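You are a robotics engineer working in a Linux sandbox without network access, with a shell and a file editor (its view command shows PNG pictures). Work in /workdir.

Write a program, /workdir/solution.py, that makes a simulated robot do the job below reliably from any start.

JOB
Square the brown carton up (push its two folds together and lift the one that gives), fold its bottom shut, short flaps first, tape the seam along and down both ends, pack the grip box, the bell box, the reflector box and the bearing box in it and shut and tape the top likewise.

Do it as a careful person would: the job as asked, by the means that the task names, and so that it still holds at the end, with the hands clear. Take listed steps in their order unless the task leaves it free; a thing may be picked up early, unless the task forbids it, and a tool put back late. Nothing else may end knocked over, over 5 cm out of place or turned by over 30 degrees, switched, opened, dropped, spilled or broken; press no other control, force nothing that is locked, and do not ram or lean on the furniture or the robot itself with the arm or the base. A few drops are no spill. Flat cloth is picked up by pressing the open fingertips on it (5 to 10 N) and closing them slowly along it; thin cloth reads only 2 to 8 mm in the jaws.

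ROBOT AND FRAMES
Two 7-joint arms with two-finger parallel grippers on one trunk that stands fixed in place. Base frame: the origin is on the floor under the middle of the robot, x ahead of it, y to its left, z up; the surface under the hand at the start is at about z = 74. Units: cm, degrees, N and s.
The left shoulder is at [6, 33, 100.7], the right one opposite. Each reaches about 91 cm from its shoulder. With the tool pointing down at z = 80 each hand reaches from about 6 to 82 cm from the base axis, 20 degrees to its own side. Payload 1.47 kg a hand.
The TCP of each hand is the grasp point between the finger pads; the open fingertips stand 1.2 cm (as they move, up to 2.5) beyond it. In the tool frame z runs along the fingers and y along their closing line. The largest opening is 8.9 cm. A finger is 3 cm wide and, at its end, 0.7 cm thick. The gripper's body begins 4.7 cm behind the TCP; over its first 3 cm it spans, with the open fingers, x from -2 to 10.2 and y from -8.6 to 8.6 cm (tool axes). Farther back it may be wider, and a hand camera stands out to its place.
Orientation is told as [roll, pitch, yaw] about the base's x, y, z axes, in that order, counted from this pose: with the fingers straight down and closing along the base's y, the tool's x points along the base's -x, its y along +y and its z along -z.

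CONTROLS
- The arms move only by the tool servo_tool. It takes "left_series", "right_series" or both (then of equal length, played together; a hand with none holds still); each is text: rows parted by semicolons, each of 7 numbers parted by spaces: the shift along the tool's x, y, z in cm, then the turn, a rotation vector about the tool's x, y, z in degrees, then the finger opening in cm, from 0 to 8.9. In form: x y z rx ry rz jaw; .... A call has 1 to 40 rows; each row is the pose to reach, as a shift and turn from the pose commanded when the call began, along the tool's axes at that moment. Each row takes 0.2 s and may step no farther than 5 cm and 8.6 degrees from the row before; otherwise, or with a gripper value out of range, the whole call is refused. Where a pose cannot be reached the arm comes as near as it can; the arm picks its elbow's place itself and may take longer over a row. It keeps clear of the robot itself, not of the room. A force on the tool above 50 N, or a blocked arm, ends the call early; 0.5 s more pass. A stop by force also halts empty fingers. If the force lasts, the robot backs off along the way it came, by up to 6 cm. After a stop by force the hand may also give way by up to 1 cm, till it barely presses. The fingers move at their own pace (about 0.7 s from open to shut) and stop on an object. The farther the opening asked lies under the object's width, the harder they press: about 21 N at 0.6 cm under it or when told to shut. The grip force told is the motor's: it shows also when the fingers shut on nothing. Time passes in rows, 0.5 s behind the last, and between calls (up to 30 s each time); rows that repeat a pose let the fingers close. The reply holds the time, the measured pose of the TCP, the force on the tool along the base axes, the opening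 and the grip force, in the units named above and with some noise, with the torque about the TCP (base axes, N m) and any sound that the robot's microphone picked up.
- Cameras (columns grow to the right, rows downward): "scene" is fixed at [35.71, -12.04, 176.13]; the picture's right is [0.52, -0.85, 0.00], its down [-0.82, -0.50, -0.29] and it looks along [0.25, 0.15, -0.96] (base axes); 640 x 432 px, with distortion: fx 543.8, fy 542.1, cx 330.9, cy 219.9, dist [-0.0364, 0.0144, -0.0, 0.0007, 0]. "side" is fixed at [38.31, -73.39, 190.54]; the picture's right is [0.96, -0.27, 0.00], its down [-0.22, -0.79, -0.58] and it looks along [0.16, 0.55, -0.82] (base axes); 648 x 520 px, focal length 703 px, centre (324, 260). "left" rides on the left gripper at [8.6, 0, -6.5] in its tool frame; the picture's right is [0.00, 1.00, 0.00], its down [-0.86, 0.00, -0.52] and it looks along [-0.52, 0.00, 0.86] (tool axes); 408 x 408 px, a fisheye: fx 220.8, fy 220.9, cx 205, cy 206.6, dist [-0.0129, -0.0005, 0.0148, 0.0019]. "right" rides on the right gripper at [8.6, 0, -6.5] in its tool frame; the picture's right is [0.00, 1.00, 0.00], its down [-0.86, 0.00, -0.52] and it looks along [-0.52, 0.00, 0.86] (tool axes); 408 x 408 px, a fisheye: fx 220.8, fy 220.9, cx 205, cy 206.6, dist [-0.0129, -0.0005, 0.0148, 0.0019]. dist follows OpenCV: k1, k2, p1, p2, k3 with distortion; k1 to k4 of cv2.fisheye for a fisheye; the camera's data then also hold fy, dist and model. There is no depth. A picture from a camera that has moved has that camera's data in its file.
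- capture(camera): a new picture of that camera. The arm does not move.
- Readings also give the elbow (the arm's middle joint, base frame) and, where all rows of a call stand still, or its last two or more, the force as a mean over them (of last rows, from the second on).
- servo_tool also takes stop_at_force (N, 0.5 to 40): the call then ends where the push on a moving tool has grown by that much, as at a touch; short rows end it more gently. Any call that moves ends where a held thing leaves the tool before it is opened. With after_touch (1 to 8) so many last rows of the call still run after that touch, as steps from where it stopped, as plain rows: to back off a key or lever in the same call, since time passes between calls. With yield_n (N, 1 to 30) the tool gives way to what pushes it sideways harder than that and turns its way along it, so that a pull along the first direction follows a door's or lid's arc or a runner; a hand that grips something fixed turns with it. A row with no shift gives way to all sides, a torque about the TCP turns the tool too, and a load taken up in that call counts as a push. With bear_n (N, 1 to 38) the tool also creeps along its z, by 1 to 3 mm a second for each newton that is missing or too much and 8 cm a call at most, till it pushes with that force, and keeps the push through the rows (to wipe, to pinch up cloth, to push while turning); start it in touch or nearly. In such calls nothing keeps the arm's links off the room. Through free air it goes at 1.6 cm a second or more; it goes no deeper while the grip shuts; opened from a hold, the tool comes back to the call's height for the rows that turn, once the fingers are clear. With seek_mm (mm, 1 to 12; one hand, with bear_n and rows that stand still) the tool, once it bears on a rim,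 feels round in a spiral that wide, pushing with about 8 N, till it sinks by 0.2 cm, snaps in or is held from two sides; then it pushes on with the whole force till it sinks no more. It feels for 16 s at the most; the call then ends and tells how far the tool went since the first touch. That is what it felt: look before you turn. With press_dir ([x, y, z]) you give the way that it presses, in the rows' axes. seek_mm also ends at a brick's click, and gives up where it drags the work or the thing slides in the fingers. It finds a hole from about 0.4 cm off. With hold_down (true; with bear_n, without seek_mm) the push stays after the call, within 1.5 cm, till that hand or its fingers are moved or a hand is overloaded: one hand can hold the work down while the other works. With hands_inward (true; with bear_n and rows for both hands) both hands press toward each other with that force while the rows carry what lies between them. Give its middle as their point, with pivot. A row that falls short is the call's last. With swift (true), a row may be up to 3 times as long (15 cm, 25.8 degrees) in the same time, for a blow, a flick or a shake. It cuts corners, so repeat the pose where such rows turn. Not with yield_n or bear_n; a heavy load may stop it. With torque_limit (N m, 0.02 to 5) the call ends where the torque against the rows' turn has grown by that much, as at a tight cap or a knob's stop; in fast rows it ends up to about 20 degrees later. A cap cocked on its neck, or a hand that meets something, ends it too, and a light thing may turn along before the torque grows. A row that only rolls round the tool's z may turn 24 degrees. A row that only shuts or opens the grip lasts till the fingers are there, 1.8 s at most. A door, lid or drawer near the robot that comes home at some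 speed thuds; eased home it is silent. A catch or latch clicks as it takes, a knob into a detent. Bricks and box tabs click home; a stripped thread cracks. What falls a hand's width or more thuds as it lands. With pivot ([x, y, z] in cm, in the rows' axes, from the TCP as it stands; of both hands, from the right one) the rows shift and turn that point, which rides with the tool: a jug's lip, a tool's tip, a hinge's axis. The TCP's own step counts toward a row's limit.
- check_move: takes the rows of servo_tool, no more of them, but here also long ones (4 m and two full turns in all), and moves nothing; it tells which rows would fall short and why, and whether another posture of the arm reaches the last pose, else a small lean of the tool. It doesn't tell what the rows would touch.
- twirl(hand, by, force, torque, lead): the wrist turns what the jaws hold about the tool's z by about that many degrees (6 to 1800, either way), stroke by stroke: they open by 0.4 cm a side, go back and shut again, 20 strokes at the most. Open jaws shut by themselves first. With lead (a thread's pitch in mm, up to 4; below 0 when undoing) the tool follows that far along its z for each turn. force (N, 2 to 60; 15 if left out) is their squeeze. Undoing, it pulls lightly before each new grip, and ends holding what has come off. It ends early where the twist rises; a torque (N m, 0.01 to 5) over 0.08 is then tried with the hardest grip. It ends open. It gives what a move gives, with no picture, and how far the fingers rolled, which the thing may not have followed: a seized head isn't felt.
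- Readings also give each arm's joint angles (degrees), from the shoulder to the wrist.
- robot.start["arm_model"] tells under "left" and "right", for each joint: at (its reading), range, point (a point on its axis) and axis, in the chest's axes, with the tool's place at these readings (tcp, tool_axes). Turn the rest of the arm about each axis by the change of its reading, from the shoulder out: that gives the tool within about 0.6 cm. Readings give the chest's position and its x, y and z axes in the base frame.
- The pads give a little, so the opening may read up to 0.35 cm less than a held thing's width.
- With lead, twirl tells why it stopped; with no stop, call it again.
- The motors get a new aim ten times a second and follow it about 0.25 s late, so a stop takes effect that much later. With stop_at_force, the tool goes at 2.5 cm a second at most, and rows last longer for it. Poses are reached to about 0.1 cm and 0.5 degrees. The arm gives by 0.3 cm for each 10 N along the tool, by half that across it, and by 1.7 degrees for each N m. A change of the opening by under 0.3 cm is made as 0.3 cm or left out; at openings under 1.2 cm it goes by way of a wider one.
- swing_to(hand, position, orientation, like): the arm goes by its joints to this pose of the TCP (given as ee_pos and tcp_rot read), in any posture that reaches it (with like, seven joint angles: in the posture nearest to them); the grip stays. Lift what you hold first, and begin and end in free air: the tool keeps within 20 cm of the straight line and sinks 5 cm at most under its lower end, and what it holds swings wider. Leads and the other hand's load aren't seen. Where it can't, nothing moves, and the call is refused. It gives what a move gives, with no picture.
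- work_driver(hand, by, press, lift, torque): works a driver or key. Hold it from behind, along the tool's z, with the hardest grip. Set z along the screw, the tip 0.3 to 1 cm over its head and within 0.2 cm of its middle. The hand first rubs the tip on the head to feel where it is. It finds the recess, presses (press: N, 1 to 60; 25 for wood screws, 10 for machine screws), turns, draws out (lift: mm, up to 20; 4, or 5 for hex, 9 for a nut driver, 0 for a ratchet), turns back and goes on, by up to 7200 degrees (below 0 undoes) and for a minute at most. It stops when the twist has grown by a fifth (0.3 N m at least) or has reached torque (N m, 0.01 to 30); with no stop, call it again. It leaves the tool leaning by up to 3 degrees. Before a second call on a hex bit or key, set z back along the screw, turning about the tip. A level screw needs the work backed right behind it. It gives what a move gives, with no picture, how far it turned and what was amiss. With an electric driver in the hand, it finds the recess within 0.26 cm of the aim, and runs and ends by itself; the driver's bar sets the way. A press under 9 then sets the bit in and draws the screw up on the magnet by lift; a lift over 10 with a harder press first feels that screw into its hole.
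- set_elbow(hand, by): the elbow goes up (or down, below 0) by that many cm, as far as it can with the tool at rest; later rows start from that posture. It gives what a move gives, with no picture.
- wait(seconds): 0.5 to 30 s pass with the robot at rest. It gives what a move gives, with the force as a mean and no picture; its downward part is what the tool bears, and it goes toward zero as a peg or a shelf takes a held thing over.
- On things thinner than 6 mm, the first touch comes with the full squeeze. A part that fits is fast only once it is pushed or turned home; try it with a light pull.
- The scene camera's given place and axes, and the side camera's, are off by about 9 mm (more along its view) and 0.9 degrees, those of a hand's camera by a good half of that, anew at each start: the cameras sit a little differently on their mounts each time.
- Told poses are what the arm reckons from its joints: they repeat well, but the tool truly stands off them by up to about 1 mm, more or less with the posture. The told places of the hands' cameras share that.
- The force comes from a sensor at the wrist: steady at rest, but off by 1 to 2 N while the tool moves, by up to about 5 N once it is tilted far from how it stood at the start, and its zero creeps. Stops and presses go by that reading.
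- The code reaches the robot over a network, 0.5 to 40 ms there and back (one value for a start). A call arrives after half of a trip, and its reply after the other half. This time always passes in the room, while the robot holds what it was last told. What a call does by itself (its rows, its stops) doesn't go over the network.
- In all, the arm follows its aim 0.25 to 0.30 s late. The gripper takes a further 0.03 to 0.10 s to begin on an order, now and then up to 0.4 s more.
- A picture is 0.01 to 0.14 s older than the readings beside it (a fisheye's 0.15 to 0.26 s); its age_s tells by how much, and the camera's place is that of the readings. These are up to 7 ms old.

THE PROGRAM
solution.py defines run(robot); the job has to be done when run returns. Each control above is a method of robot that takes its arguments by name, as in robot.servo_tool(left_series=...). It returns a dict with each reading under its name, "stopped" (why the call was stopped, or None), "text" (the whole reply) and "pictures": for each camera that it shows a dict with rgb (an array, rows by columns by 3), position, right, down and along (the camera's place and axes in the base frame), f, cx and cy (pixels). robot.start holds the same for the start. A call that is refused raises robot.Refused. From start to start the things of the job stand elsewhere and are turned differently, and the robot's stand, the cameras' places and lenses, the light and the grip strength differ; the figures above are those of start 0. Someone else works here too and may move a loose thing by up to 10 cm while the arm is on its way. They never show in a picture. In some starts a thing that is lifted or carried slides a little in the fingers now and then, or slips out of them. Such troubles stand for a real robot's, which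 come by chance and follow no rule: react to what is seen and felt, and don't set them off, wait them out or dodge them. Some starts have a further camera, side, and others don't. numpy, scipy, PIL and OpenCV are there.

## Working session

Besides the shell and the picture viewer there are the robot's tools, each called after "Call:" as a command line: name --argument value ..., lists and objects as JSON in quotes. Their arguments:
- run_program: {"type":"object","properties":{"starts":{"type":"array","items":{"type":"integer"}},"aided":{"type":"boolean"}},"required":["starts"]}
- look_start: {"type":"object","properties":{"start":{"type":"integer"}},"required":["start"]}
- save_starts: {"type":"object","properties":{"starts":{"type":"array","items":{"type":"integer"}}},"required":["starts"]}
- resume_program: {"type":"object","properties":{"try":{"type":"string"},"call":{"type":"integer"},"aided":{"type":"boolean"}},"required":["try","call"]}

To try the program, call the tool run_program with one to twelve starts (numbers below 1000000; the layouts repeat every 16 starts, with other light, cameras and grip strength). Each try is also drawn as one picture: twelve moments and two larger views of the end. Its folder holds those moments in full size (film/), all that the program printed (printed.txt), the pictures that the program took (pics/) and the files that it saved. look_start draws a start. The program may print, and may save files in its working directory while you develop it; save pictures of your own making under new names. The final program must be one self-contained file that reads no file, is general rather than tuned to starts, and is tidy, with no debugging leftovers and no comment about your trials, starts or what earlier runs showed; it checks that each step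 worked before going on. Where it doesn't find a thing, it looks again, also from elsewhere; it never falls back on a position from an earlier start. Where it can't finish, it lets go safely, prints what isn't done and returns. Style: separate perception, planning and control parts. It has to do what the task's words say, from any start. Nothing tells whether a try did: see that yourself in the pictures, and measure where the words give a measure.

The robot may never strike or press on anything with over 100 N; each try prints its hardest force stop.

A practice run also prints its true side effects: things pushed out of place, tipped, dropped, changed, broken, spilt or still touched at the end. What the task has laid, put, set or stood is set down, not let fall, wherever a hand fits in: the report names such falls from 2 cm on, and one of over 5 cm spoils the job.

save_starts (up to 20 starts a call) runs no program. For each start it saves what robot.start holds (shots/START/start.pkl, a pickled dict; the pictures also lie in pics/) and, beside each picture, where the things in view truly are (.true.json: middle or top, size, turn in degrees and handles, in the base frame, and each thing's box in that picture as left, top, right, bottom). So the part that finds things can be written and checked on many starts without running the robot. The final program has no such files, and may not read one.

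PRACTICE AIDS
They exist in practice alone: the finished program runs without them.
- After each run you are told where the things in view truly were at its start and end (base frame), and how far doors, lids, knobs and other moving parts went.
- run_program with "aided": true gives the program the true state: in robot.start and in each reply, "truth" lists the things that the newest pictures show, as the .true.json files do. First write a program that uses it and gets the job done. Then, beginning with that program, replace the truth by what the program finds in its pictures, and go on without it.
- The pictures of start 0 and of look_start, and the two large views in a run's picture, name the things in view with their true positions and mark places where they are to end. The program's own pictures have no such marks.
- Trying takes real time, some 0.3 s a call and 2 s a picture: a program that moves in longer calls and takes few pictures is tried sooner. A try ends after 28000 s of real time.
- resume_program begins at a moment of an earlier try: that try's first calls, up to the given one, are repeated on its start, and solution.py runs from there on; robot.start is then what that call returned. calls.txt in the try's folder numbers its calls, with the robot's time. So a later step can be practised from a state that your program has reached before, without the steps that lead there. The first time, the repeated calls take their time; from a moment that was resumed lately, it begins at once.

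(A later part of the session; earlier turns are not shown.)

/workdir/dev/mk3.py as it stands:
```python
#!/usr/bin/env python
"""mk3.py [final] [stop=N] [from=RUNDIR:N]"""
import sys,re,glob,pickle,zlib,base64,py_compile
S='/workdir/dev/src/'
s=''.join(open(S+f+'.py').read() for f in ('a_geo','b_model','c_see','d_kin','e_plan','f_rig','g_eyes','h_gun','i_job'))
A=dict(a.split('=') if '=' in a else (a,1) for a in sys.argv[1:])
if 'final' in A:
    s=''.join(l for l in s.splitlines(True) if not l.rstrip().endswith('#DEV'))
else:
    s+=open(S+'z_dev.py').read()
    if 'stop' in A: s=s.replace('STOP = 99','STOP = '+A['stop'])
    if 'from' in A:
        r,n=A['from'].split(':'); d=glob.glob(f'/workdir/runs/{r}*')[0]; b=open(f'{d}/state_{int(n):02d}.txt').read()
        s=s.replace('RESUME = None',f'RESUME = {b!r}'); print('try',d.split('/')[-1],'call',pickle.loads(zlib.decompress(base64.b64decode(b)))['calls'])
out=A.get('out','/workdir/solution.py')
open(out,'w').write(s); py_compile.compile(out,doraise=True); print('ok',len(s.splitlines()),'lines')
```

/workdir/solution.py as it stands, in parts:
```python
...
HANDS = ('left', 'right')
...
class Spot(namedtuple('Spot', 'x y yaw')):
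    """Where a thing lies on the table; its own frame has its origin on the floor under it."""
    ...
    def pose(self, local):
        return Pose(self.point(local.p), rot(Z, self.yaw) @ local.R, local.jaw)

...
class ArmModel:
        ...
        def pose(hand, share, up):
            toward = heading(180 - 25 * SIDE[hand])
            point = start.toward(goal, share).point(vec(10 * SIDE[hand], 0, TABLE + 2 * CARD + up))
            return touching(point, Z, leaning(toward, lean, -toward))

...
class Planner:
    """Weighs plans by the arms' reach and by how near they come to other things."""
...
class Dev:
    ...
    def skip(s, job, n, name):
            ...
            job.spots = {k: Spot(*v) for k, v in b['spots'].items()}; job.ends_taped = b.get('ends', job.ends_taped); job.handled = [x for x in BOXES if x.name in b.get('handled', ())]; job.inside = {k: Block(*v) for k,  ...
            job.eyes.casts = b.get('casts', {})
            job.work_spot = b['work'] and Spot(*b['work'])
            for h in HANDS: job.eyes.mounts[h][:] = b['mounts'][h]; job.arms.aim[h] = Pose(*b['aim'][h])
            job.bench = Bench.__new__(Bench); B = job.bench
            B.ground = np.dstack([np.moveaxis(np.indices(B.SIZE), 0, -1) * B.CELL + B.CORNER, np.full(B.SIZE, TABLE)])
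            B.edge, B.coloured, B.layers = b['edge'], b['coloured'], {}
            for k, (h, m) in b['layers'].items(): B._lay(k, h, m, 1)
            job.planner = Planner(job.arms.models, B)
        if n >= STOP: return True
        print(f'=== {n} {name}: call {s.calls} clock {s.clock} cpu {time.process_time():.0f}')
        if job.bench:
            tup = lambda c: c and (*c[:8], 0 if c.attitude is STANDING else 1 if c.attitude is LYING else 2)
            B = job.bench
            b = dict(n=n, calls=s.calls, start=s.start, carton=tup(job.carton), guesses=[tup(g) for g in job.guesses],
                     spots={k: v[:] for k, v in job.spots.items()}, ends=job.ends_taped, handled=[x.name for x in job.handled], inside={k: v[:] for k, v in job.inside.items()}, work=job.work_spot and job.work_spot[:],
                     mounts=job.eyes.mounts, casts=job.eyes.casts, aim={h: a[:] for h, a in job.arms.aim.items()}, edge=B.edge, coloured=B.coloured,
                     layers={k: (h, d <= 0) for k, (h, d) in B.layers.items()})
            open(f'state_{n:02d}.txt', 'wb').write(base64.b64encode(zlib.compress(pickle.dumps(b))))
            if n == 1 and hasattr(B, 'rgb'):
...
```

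```bash
cd /workdir/dev/src; sed -n 361,700p e_plan.py
```

```text
    first = [station(-end, height, -90, FIRST_PITCH, 5.2) for height in np.linspace(-5, 0, 7)]
    first += [station(-end, 0, angle, FIRST_PITCH, 5.8) for angle in (-65, -40, -20)]
    first += [station(along, 0, 0, FIRST_PITCH, 7.5) for along in (-end, -8, -6, -4)]
    seam = [station(along, 0, 0, np.interp(along, (-4, 8), (FIRST_PITCH, last_pitch)), 6.5) for along in range(-2, 9, 2)]
    edge = [station(along, 0, 0, last_pitch, 6.0) for along in (9, 11.8)] + [station(end + 0.9, -0.1, 90, last_pitch, 0)]
    last = [station(end - 0.1, height, 90, last_pitch, 5.2) for height in np.linspace(-0.3, -5.1, 7)]
    return first, seam, edge, last


def roller_pose(centre, pitch):
    return holding(rolling_axes(pitch), ROLLER, centre)


def roller_give(pitch):
    """How far the arm lets the roller give for each newton; most of it is the wrist's turning."""
    across = np.cross(Y, rolling_axes(pitch) @ (ROLLER - GRASP.p))
    return 0.03 * np.eye(3) + 5e-4 * np.outer(across, across)


def tape_plans(top):
    def plan(last_pitch):
        track = sum(tape_track(top, last_pitch), [])
        start, end = track[0].centre - 1.5 * X, track[-1].centre + 1.5 * X
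        beside = vec(0, 17, top + 6)
        return one('right', beside=[roller_pose(beside, pitch) for pitch in (last_pitch, FIRST_PITCH)],
                   near=[roller_pose(place, FIRST_PITCH) for place in (vec(start[0], 0, top + 8), start)],
                   roll=[roller_pose(station.centre, station.pitch) for station in track],
                   away=[roller_pose(end, last_pitch), roller_pose(vec(end[0], 0, top + 4), last_pitch)])

    return [plan(pitch) for pitch in LAST_PITCHES]


# The hand fits in only near the carton's middle, so a box that belongs at an end is set down there and pushed on.
# The tall bell box stays in the middle, out of the short flaps' way.
Slot = namedtuple('Slot', 'set_at across home')
SLOTS = {'grip box': Slot((-1.3, -1.6, -1.9), 0.3, -7.3), 'bell box': Slot((0.2, 0.7, -0.3, 1.2, -0.8), -3.6, None),
         'reflector box': Slot((1.8, 1.5, 2.1), 3.0, 7.2), 'bearing box': Slot((0, 0.5, -0.5, 1.0, -1.0), 3.0, None)}
FLARE = 54


def box_pose(box, tilt, floor, jaw):
    """The hand on a box, in the box's frame: the jaws close along y and the fingers tilt toward x."""
    R = leaning(-X, tilt, X)
    return Pose(Z * (floor + box.size[2] - 0.8) - (finger_length(box.size[1]) - 0.9) * R[:, 2], R, jaw)


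def pick_plan(box, tilt, spot, toward, aside, lean):
    """Takes a box from its spot (in the base frame); the wrist leans toward the shoulder, and more so higher up.

    With the hand set aside, one finger goes down close to the box and so fits into a narrow gap.
    """
    down = tipped(spot.pose(shifted(box_pose(box, tilt, TRAY_FLOOR, box.size[1] + 1.7), aside * Y)), toward, lean)
    near, over = shifted(down, 3.5 * Z), tipped(shifted(down, 19 * Z), toward, 12)
    return one('left', over=[over], near=[near], down=[down], lift=[pose._replace(jaw=0.0) for pose in (near, over)])


def put_plan(box, tilt, roll, place):
    """Sets a box down at a place in the carton; the wrist rolls toward the robot, and leans more higher up."""
    def pose(up, jaw=0.0):
        return tipped(place.pose(box_pose(box, tilt, CARTON_FLOOR + up, jaw)), X, roll)

    loose = box.size[1] + 0.9
    above = tipped(pose(18.5), X - Y, 14)
    return one('left', above=[above], inside=[pose(6.5)], set=[pose(box.size[1] / 2 * sin(abs(roll)))],
               rise=[pose(3.2, loose)], away=[pose(6.5, loose), above._replace(jaw=loose)])


def room_inside(poses):
    """How near a hand comes to the walls of the open carton and to its flaps, the long ones flared."""
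    points = swept(poses)
    above = points[:, 2] - wall_middle(True) - LONG_HINGE
    beside = SHORT / 2 - np.abs(points[:, 1])
    beside = np.maximum(np.maximum(beside, beside * cos(FLARE) + above * sin(FLARE)), above - FLAP * cos(FLARE))
    return min(beside.min(), np.maximum(LONG / 2 - np.abs(points[:, 0]), above - FLAP).min())


def push_plans(thing, home):
    """Closed fingers push a box, given as its block, along the carton's floor to its home.

    The wrist leans toward the robot, more or less, and rolls as far aside as gives the hand most room.
    """
    def plan(lean, roll):
        def pose(x, up):
            R = rot(Y, max(0, lean * (1 - x / 4))) @ leaning(-Y, roll, Y)
            return Pose(vec(x, across, CARTON_FLOOR + 0.55 * height + up) - finger_length(0) * R[:, 2], R, 0.0)

        over = tipped(pose(0, 18), X - Y, 10)
        return one('left', over=[over], near=[pose(0, 7), pose(behind, 3)], down=[pose(behind, 0)],
                   push=[pose(end, 0)], away=[pose(end - 2 * way, 0.5), pose(0, 5), over])

    way, (start, across, _), height = np.sign(home), thing.centre, 2 * thing.half[2]
    half = np.abs(thing.axes[0]) @ thing.half
    behind, end = start - way * (half + 1.9), home - way * half - (1.25 if way > 0 else -0.6)
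    return [max((plan(lean, roll) for roll in range(0, 31, 2)),
                key=lambda plan: room_inside(plan['down']['left'] + plan['push']['left'])) for lean in (6, 9, 13)]


def free_places(box, packed):
    """Places to set a box down in the carton beside the packed blocks, each after its cost."""
    def cost(place):
        points = np.vstack([place.point(body), place.point(fingers), place._replace(x=slot.home or place.x).point(body)])
        gap = min([(SHORT - length) / 2 - abs(place.y)] + [gap_beside(thing, points) for thing in packed])
        return 4 * math.exp(-gap / 0.3) + min(abs(place.y - slot.across), 3) + abs(place.x - slot.set_at[0]) / 2

    slot, (length, width, _) = SLOTS[box.name], box.size
    body, fingers = rectangle(length, width), rectangle(3, width + 3.2)
    places = [min((Spot(x, y, 90) for y in np.arange(-28, 29) * 0.15), key=cost) for x in slot.set_at]
    return [(cost(place), place) for place in places]


def put_choices(box, tilt, places):
    """The ways to put a box in with the hand at this tilt, each after its cost."""
    def tightness(plan):
        jaw = plan['rise']['left'][0].jaw
        room = room_inside([plan[name]['left'][0]._replace(jaw=jaw) for name in ('set', 'rise', 'inside')])
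        return 4 * math.exp(-room / 0.5)

    for roll in (-5, 0, 8):
        plans = [put_plan(box, tilt, roll, place) for _, place in places]
        costs = [cost + tightness(plan) for (cost, _), plan in zip(places, plans)]
        if min(costs) < 9:
            yield min(costs) + tilt / 60 + abs(roll) / 10, plans[np.argmin(costs)]


def inside_view():
    """The left hand's camera looks straight down into the carton."""
    return view_pose(vec(1, -1, CARTON_FLOOR + 29), vec(0, 0, CARTON_FLOOR), Y)


# ======================================================================================
# Planning: where to work, and which way
# ======================================================================================

SHUT_SIZE, FLARED_SIZE = vec(LONG + 0.7, SHORT + 0.7, 20), vec(LONG + 0.7, SHORT + 0.7 + 2 * FLAP * sin(FLARE), 14)


def swept(poses, held=None):
    """Points on a hand at these poses, and on what it carries (given in its tool frame)."""
    return np.vstack([pose.p + part @ pose.R.T for pose in poses for part in (hand_points(pose.jaw), held)
                      if part is not None])


def key_poses(plan, hand, leave_out=()):
    return [pose for name, stage in plan.items() if name not in leave_out
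            for poses in [stage.get(hand, [])] for pose in poses[:0:-4] + poses[:1]]


def berth(points, size, spots):
    """The cost of the points' nearness to a carton of this size, for each of its spots."""
    spots, points = np.atleast_2d(spots), points[points[:, 2] < TABLE + size[2] + 1]
    local = (points[:, :2] @ [1, 1j] - spots[:, :2] @ [[1], [1j]]) * np.exp(-1j * np.radians(spots[:, 2:]))
    apart = np.maximum(np.abs(local.real) - size[0] / 2, np.abs(local.imag) - size[1] / 2).min(1, initial=5)
    return 10 * np.exp(-np.maximum(apart, -3) / 0.7)


class Planner:
    """Weighs plans by the arms' reach and by how near they come to other things."""

    def __init__(self, models, bench):
        self.models, self.bench = models, bench

    def crowding(self, points, spots, ignore=()):
        return 20 * np.exp(-self.bench.clearance(points, spots, ignore) / 0.7)

    def overhang(self, points, spots):
        reach = (np.exp(1j * np.radians(spots[:, 2:])) * (points[:, :2] @ [1, 1j])).real.min(1)
        return np.exp(np.minimum(self.bench.edge - spots[:, 0] - reach, 9))

    def cost(self, plan, spots, held=None, ignore=()):
        """The plan's cost at each of the spots; high over the work, a hand may fall a little short."""
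        spots = np.atleast_2d(np.asarray(spots, float))
        turns = Rotation.from_euler('z', spots[:, 2:], degrees=True).as_matrix()
        total = np.zeros(len(spots))

        def spare(hand, poses):
            places, pointing = (np.einsum('nij,mj->nmi', turns, part)
                                for part in ([pose.p for pose in poses], [pose.R[:, 2] for pose in poses]))
            return self.models[hand].spare(places + level(spots)[:, None], pointing).min(1)

        for hand in paths_of(plan):
            poses, working = key_poses(plan, hand), key_poses(plan, hand, ('over', 'away'))
            reach = np.minimum(spare(hand, working), spare(hand, poses) + 3)
            total += 6 * np.exp(-np.maximum(reach, -12) / 1.2) + self.crowding(swept(poses, held), spots, ignore)
        return total

    def least(self, plans, spots, **more):
        """The cost of the best of the plans at each spot; the earlier ones are preferred."""
        return np.min([self.cost(plan, spots, **more) + 0.1 * i for i, plan in enumerate(plans)], 0)

    def cheapest(self, costs, plans_of):
        """The number of the cheapest option, counting the joints' strain over its plans in the base frame."""
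        best, least = None, 100
        for i in np.argsort(costs)[:30]:
            if costs[i] < least:
                strain = sum(self.models[hand].posture(path)[1] for hand, path in paths_of(*plans_of(i)).items())
                if strain < 40 and costs[i] + strain < least:
                    best, least = i, costs[i] + strain
        print('  costs', np.round(costs, 1) if len(costs) < 14 else '', 'chose', best, round(least, 1))  #DEV
        if best is None:
            raise Failed('it is out of reach')
        return best

    def rank(self, plans, spot, then=(), **more):
        """The number of the best of the plans at a spot, with those that the hands follow after it."""
        costs = [self.cost(plan, spot, **more)[0] + 0.1 * i for i, plan in enumerate(plans)]
        return self.cheapest(costs, lambda i: (plan_at(spot, plans[i]), *then))

    def choose(self, plans, spot, **more):
        """The best of the plans, in the base frame."""
        return plan_at(spot, plans[self.rank(plans, spot, **more)])

    def _search(self, cost, low, high):
        """The spot of least cost within these bounds, by ever finer grids."""
        best, half = np.add(low, high) / 2, np.subtract(high, low) / 2
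        for count in (13, 7, 5):
            grid = np.stack(np.meshgrid(*[np.linspace(-1, 1, count)] * 3), -1).reshape(-1, 3)
            spots = np.clip(best + grid * half, low, high)
            best, half = spots[cost(spots).argmin()], half * 2 / (count - 1)
        return Spot(*best)

    def opening_spot(self, flat, slack):
        """Where the flat carton is best squared, stood up and has its short flaps folded.

        It stays where it is unless that costs more than slack over the best.
        """
        fold = FOLD - OPENING_SHIFT
        outline = rectangle(2 * FOLD, 2 * (LONG_HINGE + FLAP))
        opening, overbend = opening_plan(), overbend_plan(fold, 30)
        steps_there = [*stand_up_plans(), short_flap_plans(wall_middle(False))[:1]]

        def cost(spots):
            tube = spots + [(fold - LONG / 2) * heading(yaw) for yaw in spots[:, 2]]
            parts = [self.cost(opening, spots), self.cost(overbend, spots), 
                     *[self.least(plans, tube) for plans in steps_there], self.overhang(rectangle(LONG + 2, SHORT + 2), tube),
                     self.crowding(outline, spots),
                     np.max([self.crowding(outline, flat + k * (spots - flat)) for k in (0.25, 0.5, 0.75)], 0) / 4,
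                     np.array([flat.apart(Spot(*spot)) for spot in spots]) / 10]
            self.parts = parts  #DEV
            return sum(parts)

        best = self._search(cost, (self.bench.edge + 7, flat.y - 12, 70), (self.bench.edge + 25, flat.y + 12, 130))
        stay, move = cost(np.array([flat, best]))
        print('opening spot', np.round([flat, best], 1).tolist(), np.round(self.parts, 1).T.tolist())  #DEV
        return flat if stay < move + slack or flat.apart(best) < 0.8 else best

    def work_spot(self, near, spots_of):
        """Where the carton is best taped, turned over and packed, with the other things at their spots."""
        middles = wall_middle(False), wall_middle(True)
        steps_there = [*flip_plans(STANDING), *flip_plans(ON_END), flare_plans(middles[1]), short_flap_plans(middles[1]),
                       long_flap_plans(middles[0], 0), long_flap_plans(middles[1], -FLARE),
                       first_hold_plans(top_of(middles[0])), second_hold_plans(top_of(middles[0]))]
        tapes = [tape_plans(top_of(middle)) for middle in middles]
        pushes = [push_plans(*box_blocks(slot.set_at[0], slot.across, 90, *box.size, floor=0), slot.home)
                  for box in BOXES for slot in [SLOTS[box.name]] if slot.home]

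        def cost(spots):
            parts = [self.least(plans, spots) for plans in steps_there]
            parts += [self.least(plans, spots, held=HELD_GUN, ignore=['tape gun']) for plans in tapes]
            parts += [np.min([costs for costs, _ in self._takings(spots_of['tape gun'], spots)], 0)]
            parts += [np.min([costs for costs, *_ in self._packings(box, spots_of[box.name], (), spots)], 0)
                      for box in BOXES]
            parts += [self.least(plans, spots, ignore=self.bench.layers) for plans in pushes]
            parts += [self.overhang(rectangle(LONG + 3, SHORT + 3), spots),
                      self.crowding(rectangle(LONG + 4, SHORT + 1), spots)]
            self.parts = parts  #DEV
            return sum(parts)

        best = self._search(cost, (self.bench.edge + 9, near.y - 14, 175), (self.bench.edge + 27, near.y + 16, 223))
        cost(np.array([best])); print('work spot', np.round(best, 1), np.round(self.parts, 1).T.tolist())  #DEV
        return best

    def _takings(self, spot, cartons):
        """The ways to take the gun from its spot, each after its costs for these spots of the carton."""
        for i, plan in enumerate(plan_at(spot, plan) for plan in gun_plans()):
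            yield (self.cost(plan, HERE, HELD_GUN, ['tape gun']) + 0.1 * i
                   + berth(swept(key_poses(plan, 'right'), HELD_GUN), SHUT_SIZE, cartons)), plan

    def taking(self, spot, carton, then):
        """The best plan to take the gun from its spot, with the plan that the hand follows after it."""
        costs, plans = zip(*self._takings(spot, carton.spot))
        return plans[self.cheapest(np.ravel(costs), lambda i: (plans[i], then))]

    def gun_return(self, spot, home, carton):
        """The plan that hauls a stray gun home by its handle or, if that is too far, first drags it nearer."""
        spot = spot.facing(home.yaw, 360)
        nearer = Spot(*(spot.centre + home.point(5 * X) - spot.point(HUB))[:2], spot.yaw)
        self.bench.note_carton(carton)
        try:
            with contextlib.suppress(Failed):
                way = self.way(spot, home, GUN_OUTLINE, 9, ['tape gun'])
                return self.choose(gun_haul_plans(way), HERE, ignore=['tape gun'])
            way = self.way(spot, nearer, GUN_OUTLINE, 9, ['tape gun'])
            return self.choose(gun_drag_plans(way, self.models['right'].shoulder), HERE, ignore=['tape gun'])
        finally:
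            self.bench.forget('carton')

    def _picks(self, box, tilt, spot, cartons):
        """The ways to pick a box up at this tilt, each after its costs for these spots of the carton."""
        toward = level(self.models['left'].shoulder - spot.centre)
        for turn in range(0, 360, 90 if box.size[0] == box.size[1] else 180):
            turned_spot, options = spot._replace(yaw=spot.yaw + turn), []
            for aside, lean in itertools.product((0, -0.6, 0.6), (0, 6, 12)):
                plan = pick_plan(box, tilt, turned_spot, toward, aside, lean)
                cost = self.cost(plan, HERE, ignore=['tray', box.name])[0]
                options.append((cost + 0.12 * lean + 4 * abs(aside), plan))
            cost, plan = min(options, key=lambda option: option[0])
            yield cost + berth(swept(key_poses(plan, 'left')), FLARED_SIZE, cartons), plan

    def _packings(self, box, spot, packed, cartons):
        """The pairs of plans to pick a box up and put it in, each after its costs for these spots of the carton."""
        places = free_places(box, packed)
        for tilt in range(0, 29, 4):
            puts = [(room + self.cost(plan, cartons, ignore=self.bench.layers), plan)
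                    for room, plan in put_choices(box, tilt, places)]
            for picking, pick in self._picks(box, tilt, spot, cartons) if puts else ():
                yield from ((picking + putting, pick, put) for putting, put in puts)

    def packing(self, box, spot, packed, carton):
        """The best plans to pick a box up (in the base frame) and to put it in (in the carton's)."""
        options = list(self._packings(box, spot, packed, carton.spot))
        if not options:
            raise Failed('there is no room for it')
        best = self.cheapest([costs[0] for costs, *_ in options],
                             lambda i: (options[i][1], plan_at(carton.spot, options[i][2])))
        return options[best][1:]

    def way(self, start, goal, outline, bend, ignore=()):
        """Spots by which a thing with this outline is slid and turned from start to goal, clear of other things."""
        shares = np.linspace(0, 1, 16)
        ways = [np.array([Spot(*start.toward(goal, k ** late)[:2], start.toward(goal, k).yaw) for k in shares])
                + np.sin(np.pi * shares)[:, None] * bend * aside for late in (1, 3, 0.4) for aside in (0 * Y, -Y, Y, -X, X)]
        costs = [(self.crowding(outline, way, ignore) + self.overhang(outline, way)).sum() + 0.15 * i
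                 for i, way in enumerate(ways)]
        return [Spot(*spot) for spot in ways[np.argmin(costs)]]
```

```bash
cd /workdir; cat dev/shots.py; ls runs/051_start65; grep -n "cover\|===" runs/051_start65/log.txt | head -40; python dev/shots.py 051_start65 | tail -75 | cut -c1-110
```

```text
#!/usr/bin/env python
"""shots.py RUN  (list) | shots.py RUN i,j,k cols scale -> /tmp/m.png"""
import sys,glob,pickle,cv2,numpy as np
d=glob.glob(f'/workdir/runs/{sys.argv[1]}*')[0]
S=[];f=open(d+'/shots.pkl','rb')
while True:
    try:S.append(pickle.load(f))
    except EOFError:break
if len(sys.argv)==2:
    print(' '.join(f'{i}:{s[0]}{s[1][0]}' for i,s in enumerate(S)))
else:
    idx=[int(i) for i in sys.argv[2].split(',')];cols=int(sys.argv[3]);sc=float(sys.argv[4])
    ims=[]
    for i in idx:
        im=cv2.imdecode(S[i][2]['rgb'],1);im=cv2.resize(im,None,fx=sc,fy=sc,interpolation=cv2.INTER_CUBIC)
        cv2.putText(im,f'{i}:{S[i][0]}{S[i][1][0]}',(5,18),0,0.55,(0,255,255),1);ims.append(im)
    while len(ims)%cols:ims.append(np.zeros_like(ims[0]))
    cv2.imwrite('/tmp/m.png',np.vstack([np.hstack(ims[i:i+cols]) for i in range(0,len(ims),cols)]))
bench.png
calls.txt
film
film.png
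fit_0024.jpg
fit_0044.jpg
fit_0066.jpg
fit_0088.jpg
fit_0106.jpg
fit_0125.jpg
fit_0140.jpg
fit_0158.jpg
fit_0266.jpg
fit_0296.jpg
fit_0315.jpg
fit_0333.jpg
fit_0358.jpg
fit_0376.jpg
fit_0405.jpg
fit_0434.jpg
fit_0452.jpg
fit_0481.jpg
fit_0504.jpg
fit_0522.jpg
fit_0630.jpg
log.txt
pics
printed.txt
shots.pkl
solution.py
state_01.txt
state_02.txt
state_03.txt
state_04.txt
state_05.txt
state_06.txt
state_07.txt
state_08.txt
state_09.txt
state_10.txt
state_11.txt
state_12.txt
state_13.txt
state_14.txt
state_15.txt
1:=== 0 find the things: call 0 clock 0.0 cpu 1
10:=== 1 square the carton up: call 24 clock 42.7 cpu 6
46:=== 2 stand the carton up: call 88 clock 194.1 cpu 14
56:=== 3 fold the short bottom flaps: call 106 clock 237.6 cpu 17
64:=== 4 turn the carton lengthwise: call 125 clock 305.4 cpu 20
73:=== 5 fold the long bottom flaps: call 140 clock 346.6 cpu 31
81:=== 6 tape the bottom: call 158 clock 398.1 cpu 34
162:  cover 1.0
163:=== 7 turn the carton over: call 278 clock 592.0 cpu 38
183:=== 8 spread the top flaps: call 315 clock 683.2 cpu 47
191:=== 9 pack the grip box: call 333 clock 728.9 cpu 51
212:=== 10 pack the bell box: call 380 clock 818.8 cpu 54
228:=== 11 pack the reflector box: call 409 clock 876.1 cpu 56
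253:=== 12 pack the bearing box: call 456 clock 967.3 cpu 59
271:=== 13 fold the short top flaps: call 485 clock 1025.1 cpu 61
279:=== 14 fold the long top flaps: call 504 clock 1084.0 cpu 65
287:=== 15 tape the top: call 522 clock 1135.2 cpu 67
368:  cover 1.0
0:5l 1:6r 2:11l 3:13l 4:15l 5:20r 6:22r 7:24r 8:29l 9:30r 10:43l 11:44r 12:49l 13:50r 14:65l 15:66r 16:71l 17:
```

```bash
cd /workdir; for r in 65 68 73 63; do python dev/shots.py 051_start$r | tr ' ' '\n' | awk -F: '{print}' | tr '\n' ' ' | grep -o "[0-9]*:2[5-9][0-9][lr]\|[0-9]*:3[0-2][0-9][lr]" | tr '\n' ' '; echo; python dev/shots.py 051_start$r | tr ' ' '\n' | tail -5 | tr '\n' ' '; grep "=== 7" runs/051_start$r/log.txt; done
```

```text
67:255r 68:257r 69:265l 70:266r 71:270r 72:274l 73:278l 74:283l 75:284r 76:295l 77:296r 78:301l 79:302r 80:314l 81:315r 82:320l 83:321r 
160:629l 161:630r 162:634r 163:638l 164:642l === 7 turn the carton over: call 278 clock 592.0 cpu 38
60:254r 61:256r 62:258r 63:260r 64:262r 65:264r 66:270r 67:272r 68:274r 69:276r 70:278r 71:280r 72:282r 73:290r 74:292r 75:300l 76:301r 77:305r 78:309l 79:313l 80:318l 81:319r 
171:689l 172:690r 173:694r 174:698l 175:702l === 7 turn the carton over: call 313 clock 661.8 cpu 44
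59:252r 60:254r 61:256r 62:258r 63:260r 64:262r 65:268r 66:270r 67:272r 68:274r 69:276r 70:278r 71:280r 72:288r 73:290r 74:298l 75:299r 76:303r 77:307l 78:311l 79:316l 80:317r 81:328l 82:329r 
172:690l 173:691r 174:695r 175:699l 176:703l === 7 turn the carton over: call 311 clock 654.8 cpu 43
60:251r 61:253r 62:255r 63:257r 64:263r 65:265r 66:267r 67:269r 68:271r 69:273r 70:275r 71:283r 72:285r 73:293l 74:294r 75:298r 76:302l 77:306l 78:311l 79:312r 80:323l 81:324r 82:329l 
168:675l 169:676r 170:680r 171:684l 172:688l === 7 turn the carton over: call 306 clock 662.7 cpu 43
```

```bash
cd /workdir; python dev/shots.py 051_start65 72,73,163,164 4 1.0; cp /tmp/m.png /tmp/a.png; python dev/shots.py 051_start68 78,79,174,175 4 1.0; cp /tmp/m.png /tmp/b.png;  python dev/shots.py 051_start73 77,78,175,176 4 1.0; python -c "
import cv2,numpy as np
cv2.imwrite('/tmp/m.png',np.vstack([cv2.imread(f) for f in ('/tmp/a.png','/tmp/b.png','/tmp/m.png')]))"
```

```text
(no output)
```

View /tmp/m.png

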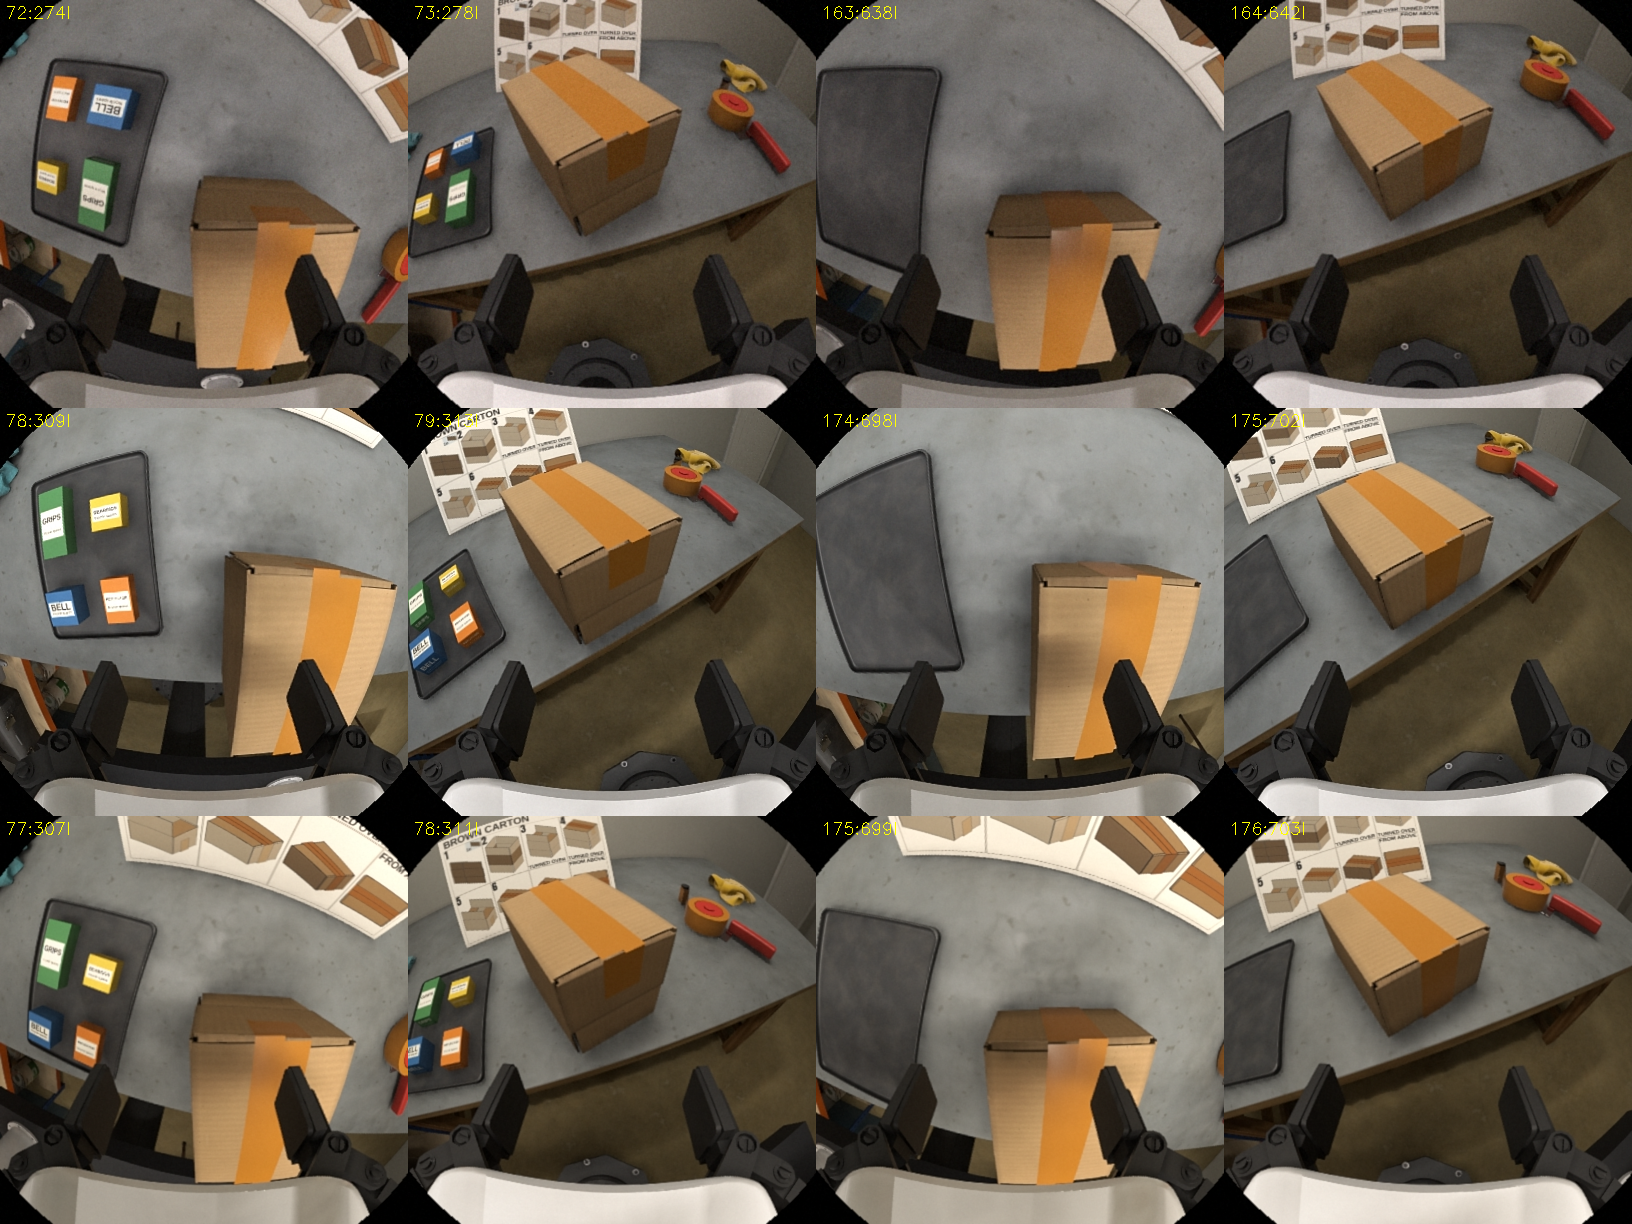

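```bash
cd /workdir; grep -n "=== 6" runs/051_start59/log.txt; sed -n '/=== 6/,$p' runs/051_start59/log.txt | grep -v "roll\|press" | cut -c1-170 | head -50; sed -n '205,222p' runs/051_start59/calls.txt | cut -c1-150
```

```text
97:=== 6 tape the bottom: call 187 clock 461.8 cpu 34
=== 6 tape the bottom: call 187 clock 461.8 cpu 34
  find tape gun [ 56.7 -41.9  -4.8] 0.95 130 TRUE [56.4, -41.9, 76.9] -5.0 tilt 0
  costs [30.6  5.8  1.4] chose 2 1.4
  costs [0.  0.1 0.3 0.3 0.4 0.5] chose 0 0.0
  costs [0.  0.1 0.2] chose 0 0.0
  costs [0.  0.1 0.2 0.3] chose 3 0.3
  confirm [-0.  -0.   0.1] 0.96 113
  slip [-0.12  0.   -0.04 -0.61] TRUE handle [-0.24 -0.02  2.82] centre [9.1  1.71 3.04] pitch -1.3
  confirm [-0.   0.  -0.4] 0.99 88
    stop: stopped in row 9 (right hand): the held thing left the tool; the commanded pose is now the measured one
    stop: stopped in row 2 (left hand): the held thing left the tool; the commanded pose is now the measured one
Trying to tape the bottom: the tape gun has slipped out of the hand.
     in <lambda>:1885 > tape:2179 > draw_tape:2193 > check_hold:1764 call 216
  carton
     [ 57.9  -9.1 192.   91.3  83.1  52.3] 0.84 208
     [ 57.9  -9.1 192.   91.3  52.2  52.2] 0.92 217
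     TRUE [57.6, -9.1, 90.1] 12.0 bbf=52 btf=-1 bw=91 fbf=53 ftf=1 lbf=96 ltf=-0 lw=89 rbf=88 rtf=-0 rw=89
  find tape gun [ 56.7 -41.9  -4.8] 0.0 0 TRUE [82.6, 1.0, 76.9] -117.0 tilt 0
  find tape gun [ 75.6 -23.8  61.4] 0.28 49 TRUE [82.6, 1.0, 76.9] -117.0 tilt 0
  find tape gun [ 66.6 -14.2   1.6] 0.41 101 TRUE [82.6, 1.0, 76.9] -117.0 tilt 0
  find tape gun [  83.     1.5 -116.9] 0.85 208 TRUE [82.6, 1.0, 76.9] -117.0 tilt 0
  costs [ 55843.8  55843.9 133338.7 133338.8] chose None 100
Trying to tape the bottom: it is out of reach.
     in <lambda>:1885 > tape:2157 > return_gun:2143 > choose:1360 > rank:1356 > cheapest:1350 call 239
  find tape gun [  82.9    0.9 -116.8] 0.9 114 TRUE [82.6, 1.0, 76.9] -117.0 tilt 0
  costs [ 43303.   43303.1 133612.1 133612.2] chose None 100
Trying to tape the bottom: it is out of reach.
     in <lambda>:1885 > tape:2157 > return_gun:2143 > choose:1360 > rank:1356 > cheapest:1350 call 244
  find tape gun [  82.8    1.  -116.9] 0.94 118 TRUE [82.6, 1.0, 76.9] -117.0 tilt 0
  costs [ 41323.1  41323.2 133612.1 133612.2] chose None 100
Trying to tape the bottom: it is out of reach.
     in <lambda>:1885 > tape:2157 > return_gun:2143 > choose:1360 > rank:1356 > cheapest:1350 call 251
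  find tape gun [  82.9    0.9 -116.9] 0.91 112 TRUE [82.6, 1.0, 76.9] -117.0 tilt 0
  costs [ 42600.2  42600.3 133612.1 133612.2] chose None 100
Trying to tape the bottom: it is out of reach.
     in <lambda>:1885 > tape:2157 > return_gun:2143 > choose:1360 > rank:1356 > cheapest:1350 call 258
  find tape gun [  82.9    0.9 -116.9] 0.9 111 TRUE [82.6, 1.0, 76.9] -117.0 tilt 0
  costs [ 43012.3  43012.4 133612.1 133612.2] chose None 100
Trying to tape the bottom: it is out of reach.
     in <lambda>:1885 > tape:2157 > return_gun:2143 > choose:1360 > rank:1356 > cheapest:1350 call 265
  find tape gun [  82.9    0.9 -116.8] 0.9 111 TRUE [82.6, 1.0, 76.9] -117.0 tilt 0
  costs [ 43404.3  43404.4 133612.1 133612.2] chose None 100
Trying to tape the bottom: it is out of reach.
     in <lambda>:1885 > tape:2157 > return_gun:2143 > choose:1360 > rank:1356 > cheapest:1350 call 272
  find tape gun [  82.9    0.9 -116.8] 0.91 115 TRUE [82.6, 1.0, 76.9] -117.0 tilt 0
  costs [ 43313.5  43313.6 133612.1 133612.2] chose None 100
Trying to tape the bottom: it is out of reach.
     in <lambda>:1885 > tape:2157 > return_gun:2143 > choose:1360 > rank:1356 > cheapest:1350 call 279
  find tape gun [  82.9    0.9 -116.8] 0.92 113 TRUE [82.6, 1.0, 76.9] -117.0 tilt 0
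  costs [ 44226.8  44226.9 133612.1 133612.2] chose None 100
205 497.7 s servo_tool
206 498.7 s servo_tool
207 499.8 s servo_tool
208 500.8 s servo_tool
209 504.9 s servo_tool
210 506.5 s servo_tool
211 508.0 s servo_tool
212 509.4 s servo_tool
213 512.3 s servo_tool
214 515.5 s servo_tool
215 517.4 s servo_tool
216 519.8 s servo_tool
217 519.8 s capture
218 521.8 s servo_tool
219 524.7 s swing_to
220 528.0 s swing_to
221 529.8 s servo_tool
222 529.8 s capture
```

```bash
cd /workdir; python dev/mk3.py from=051_start59:6 stop=7; python - <<'E'
s=open('/workdir/solution.py').read()
s=s.replace("            job.planner = Planner(job.arms.models, B)\n","            job.planner = Planner(job.arms.models, B)\n            job.gun_home = Spot(56.7,-41.9,-4.8); job.spots['tape gun'] = Spot(83,1,-117); s.calls = 239; job.guesses = (job.carton,)\n            for h in HANDS: job.arms.aim[h] = job.arms.pose(h)\n")
open('/workdir/solution.py','w').write(s)
E
sed -n '236,241p' runs/051_start59/calls.txt
```

```text
try 051_start59 call 187
ok 2433 lines
236 551.9 s servo_tool
237 554.4 s swing_to
238 557.1 s servo_tool
239 557.1 s capture
240 557.7 s capture
241 560.2 s servo_tool
```

Call:
resume_program --try "051_start59" --call 238 --aided true

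```text
start 59: the program ran to its end; ended at 650 s after 48 calls; force stops 0; side effects: none; picture: runs/052_start59/film.png
truly, at the start (base frame, cm): brown carton middle [65.8, -4.3, 74.2], turned -106.0 degrees; grip box middle [62.1, 36.8, 75.9], turned 0.0 degrees; brown carton inside top [61.8, -3.2, 81.3], turned -106.0 degrees; bell box middle [62.0, 23.8, 76.4], turned 0.0 degrees; reflector box middle [71.3, 23.8, 75.7], turned 0.0 degrees; bearing box middle [71.4, 36.3, 75.9], turned 0.0 degrees; brown carton back bottom flap middle [53.9, -15.4, 75.1], turned to 0.0 degrees (shut 90.0, open 0.0); brown carton front bottom flap middle [57.8, -2.0, 74.2], turned to 0.0 degrees (shut 90.0, open 0.0); brown carton back wall middle [61.9, -17.8, 75.1], turned to 178.0 degrees (shut 90.0, open 0.0); brown carton left bottom flap middle [59.0, 0.8, 74.8], turned to 0.0 degrees (shut 90.0, open 0.0); brown carton left wall middle [66.7, -1.4, 74.8], turned to 2.0 degrees (shut 90.0, open 0.0); brown carton back top flap middle [70.0, -20.1, 75.1], turned to 0.0 degrees (shut 90.0, open 0.0); brown carton front top flap middle [73.9, -6.7, 74.2], turned to 0.0 degrees (shut 90.0, open 0.0); brown carton left top flap middle [74.4, -3.7, 74.8], turned to 0.0 degrees (shut 90.0, open 0.0); red tape gun middle [65.8, -41.0, 76.9], turned -5.0 degrees; black spares tray middle [66.6, 31.3, 74.7], turned 0.0 degrees
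truly, at the end (base frame, cm): brown carton middle [58.2, -16.3, 85.9], turned 10.0 degrees; grip box middle [62.1, 36.8, 75.9], turned 0.0 degrees; brown carton inside top [57.0, -9.2, 90.1], turned 10.0 degrees; bell box middle [62.0, 23.8, 76.4], turned 0.0 degrees; reflector box middle [71.3, 23.8, 75.7], turned 0.0 degrees; bearing box middle [71.4, 36.3, 75.9], turned 0.0 degrees; brown carton left bottom flap middle [50.5, -10.4, 90.0], turned to 95.6 degrees (shut 90.0, open 0.0); brown carton front bottom flap middle [57.7, -13.5, 92.9], turned to 52.6 degrees (shut 90.0, open 0.0); brown carton left wall middle [47.0, -10.9, 85.9], turned to 89.0 degrees (shut 90.0, open 0.0); brown carton back bottom flap middle [56.4, -4.9, 92.9], turned to 52.0 degrees (shut 90.0, open 0.0); brown carton back wall middle [56.0, -2.1, 85.9], turned to 91.0 degrees (shut 90.0, open 0.0); brown carton left top flap middle [47.0, -10.9, 77.9], turned to -0.0 degrees (shut 90.0, open 0.0); brown carton right bottom flap middle [63.6, -8.0, 90.5], turned to 87.6 degrees (shut 90.0, open 0.0); brown carton front top flap middle [58.2, -16.3, 77.5], turned to 0.2 degrees (shut 90.0, open 0.0); brown carton back top flap middle [56.0, -2.1, 77.5], turned to 0.5 degrees (shut 90.0, open 0.0); red tape gun middle [64.2, -38.1, 76.9], turned -131.0 degrees
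truly, parts that move: brown carton back bottom flap turns from 90 (shut) to 0 (open) degrees: 0 at the start, 0 to 90.3 on the way, 52 at the end; brown carton front bottom flap turns from 90 (shut) to 0 (open) degrees: 0 at the start, -0.3 to 90.3 on the way, 52.6 at the end; brown carton back wall turns from 90 (shut) to 0 (open) degrees: 178 at the start, 45 to 178 on the way, 91 at the end; brown carton left bottom flap turns from 90 (shut) to 0 (open) degrees: 0 at the start, 0 to 157.9 on the way, 95.6 at the end; brown carton left wall turns from 90 (shut) to 0 (open) degrees: 2 at the start, 2 to 135 on the way, 89 at the end; brown carton back top flap turns from 90 (shut) to 0 (open) degrees: 0 at the start, -1.2 to 0.8 on the way, 0.5 at the end; brown carton front top flap turns from 90 (shut) to 0 (open) degrees: 0 at the start, -0.2 to 2.9 on the way, 0.2 at the end; brown carton left top flap turns from 90 (shut) to 0 (open) degrees: 0 at the start, 0 to 0 on the way, -0 at the end
Stopped: the tape gun is not found. Not done: tape the bottom, turn the carton over, spread the top flaps, pack the grip box, pack the bell box, pack the reflec
```

```bash
cd /workdir; cat runs/052_start59/log.txt | cut -c1-200; python dev/shots.py 052_start59
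```

```text
=== 6 tape the bottom: call 239 clock 557.1 cpu 1
  carton
     [ 57.9  -9.1 192.   91.3  52.   52.2] 0.90 212
     TRUE [57.6, -9.1, 90.1] 12.0 bbf=52 btf=-1 bw=91 fbf=53 ftf=1 lbf=96 ltf=-0 lw=89 rbf=88
  find tape gun [  82.9    0.9 -116.9] 0.9 114 TRUE [82.6, 1.0, 76.9] -117.0 tilt 0
  costs [ 42856.6  42856.7 133612.1 133612.2] chose None 100
  costs [1463.    30.  1463.2  170.8   20.4  239.4  459.1 1453.8 1453.9] chose 4 20.4
    press 12 [11.9] [0.]
    press 12 [9.3] [0.42]
    press 12 [6.] [0.74]
    press 12 [3.9] [0.95]
    press 12 [3.2] [1.09]
    press 12 [2.] [1.2]
    press 12 [1.1] [1.27]
    slid [0.1 0.1 0.2] [ 1.4 -2.7  9.2] [-0.13  0.42  0.38]
  carton
     [ 57.2  -9.3 189.6  91.3  51.7  52.5] 0.96 227
     TRUE [57.0, -9.4, 90.1] 9.0 bbf=52 btf=-1 bw=91 fbf=52 ftf=1 lbf=96 ltf=-0 lw=89 rbf=88 rtf=-0 rw=89
  find tape gun [  82.9    0.9 -116.9] 0.0 0 TRUE [69.1, -29.8, 76.9] -131.0 tilt 0
  find tape gun [  82.9    0.9 -116.9] 0.0 0 TRUE [69.1, -29.8, 76.9] -131.0 tilt 0
  find tape gun [  82.9    0.9 -116.9] 0.0 0 TRUE [69.1, -29.8, 76.9] -131.0 tilt 0
  find tape gun [ 63.3 -36.9  50.3] 0.38 33 TRUE [69.1, -29.8, 76.9] -131.0 tilt 0
Stopped: the tape gun is not found. Not done: tape the bottom, turn the carton over, spread the top flaps, pack the grip box, pack the bell box, pack the reflector box, pack the bearing box, fold the 
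0:244l 1:245r 2:249r 3:269l 4:270r 5:274r 6:278r 7:282r 8:286r
```

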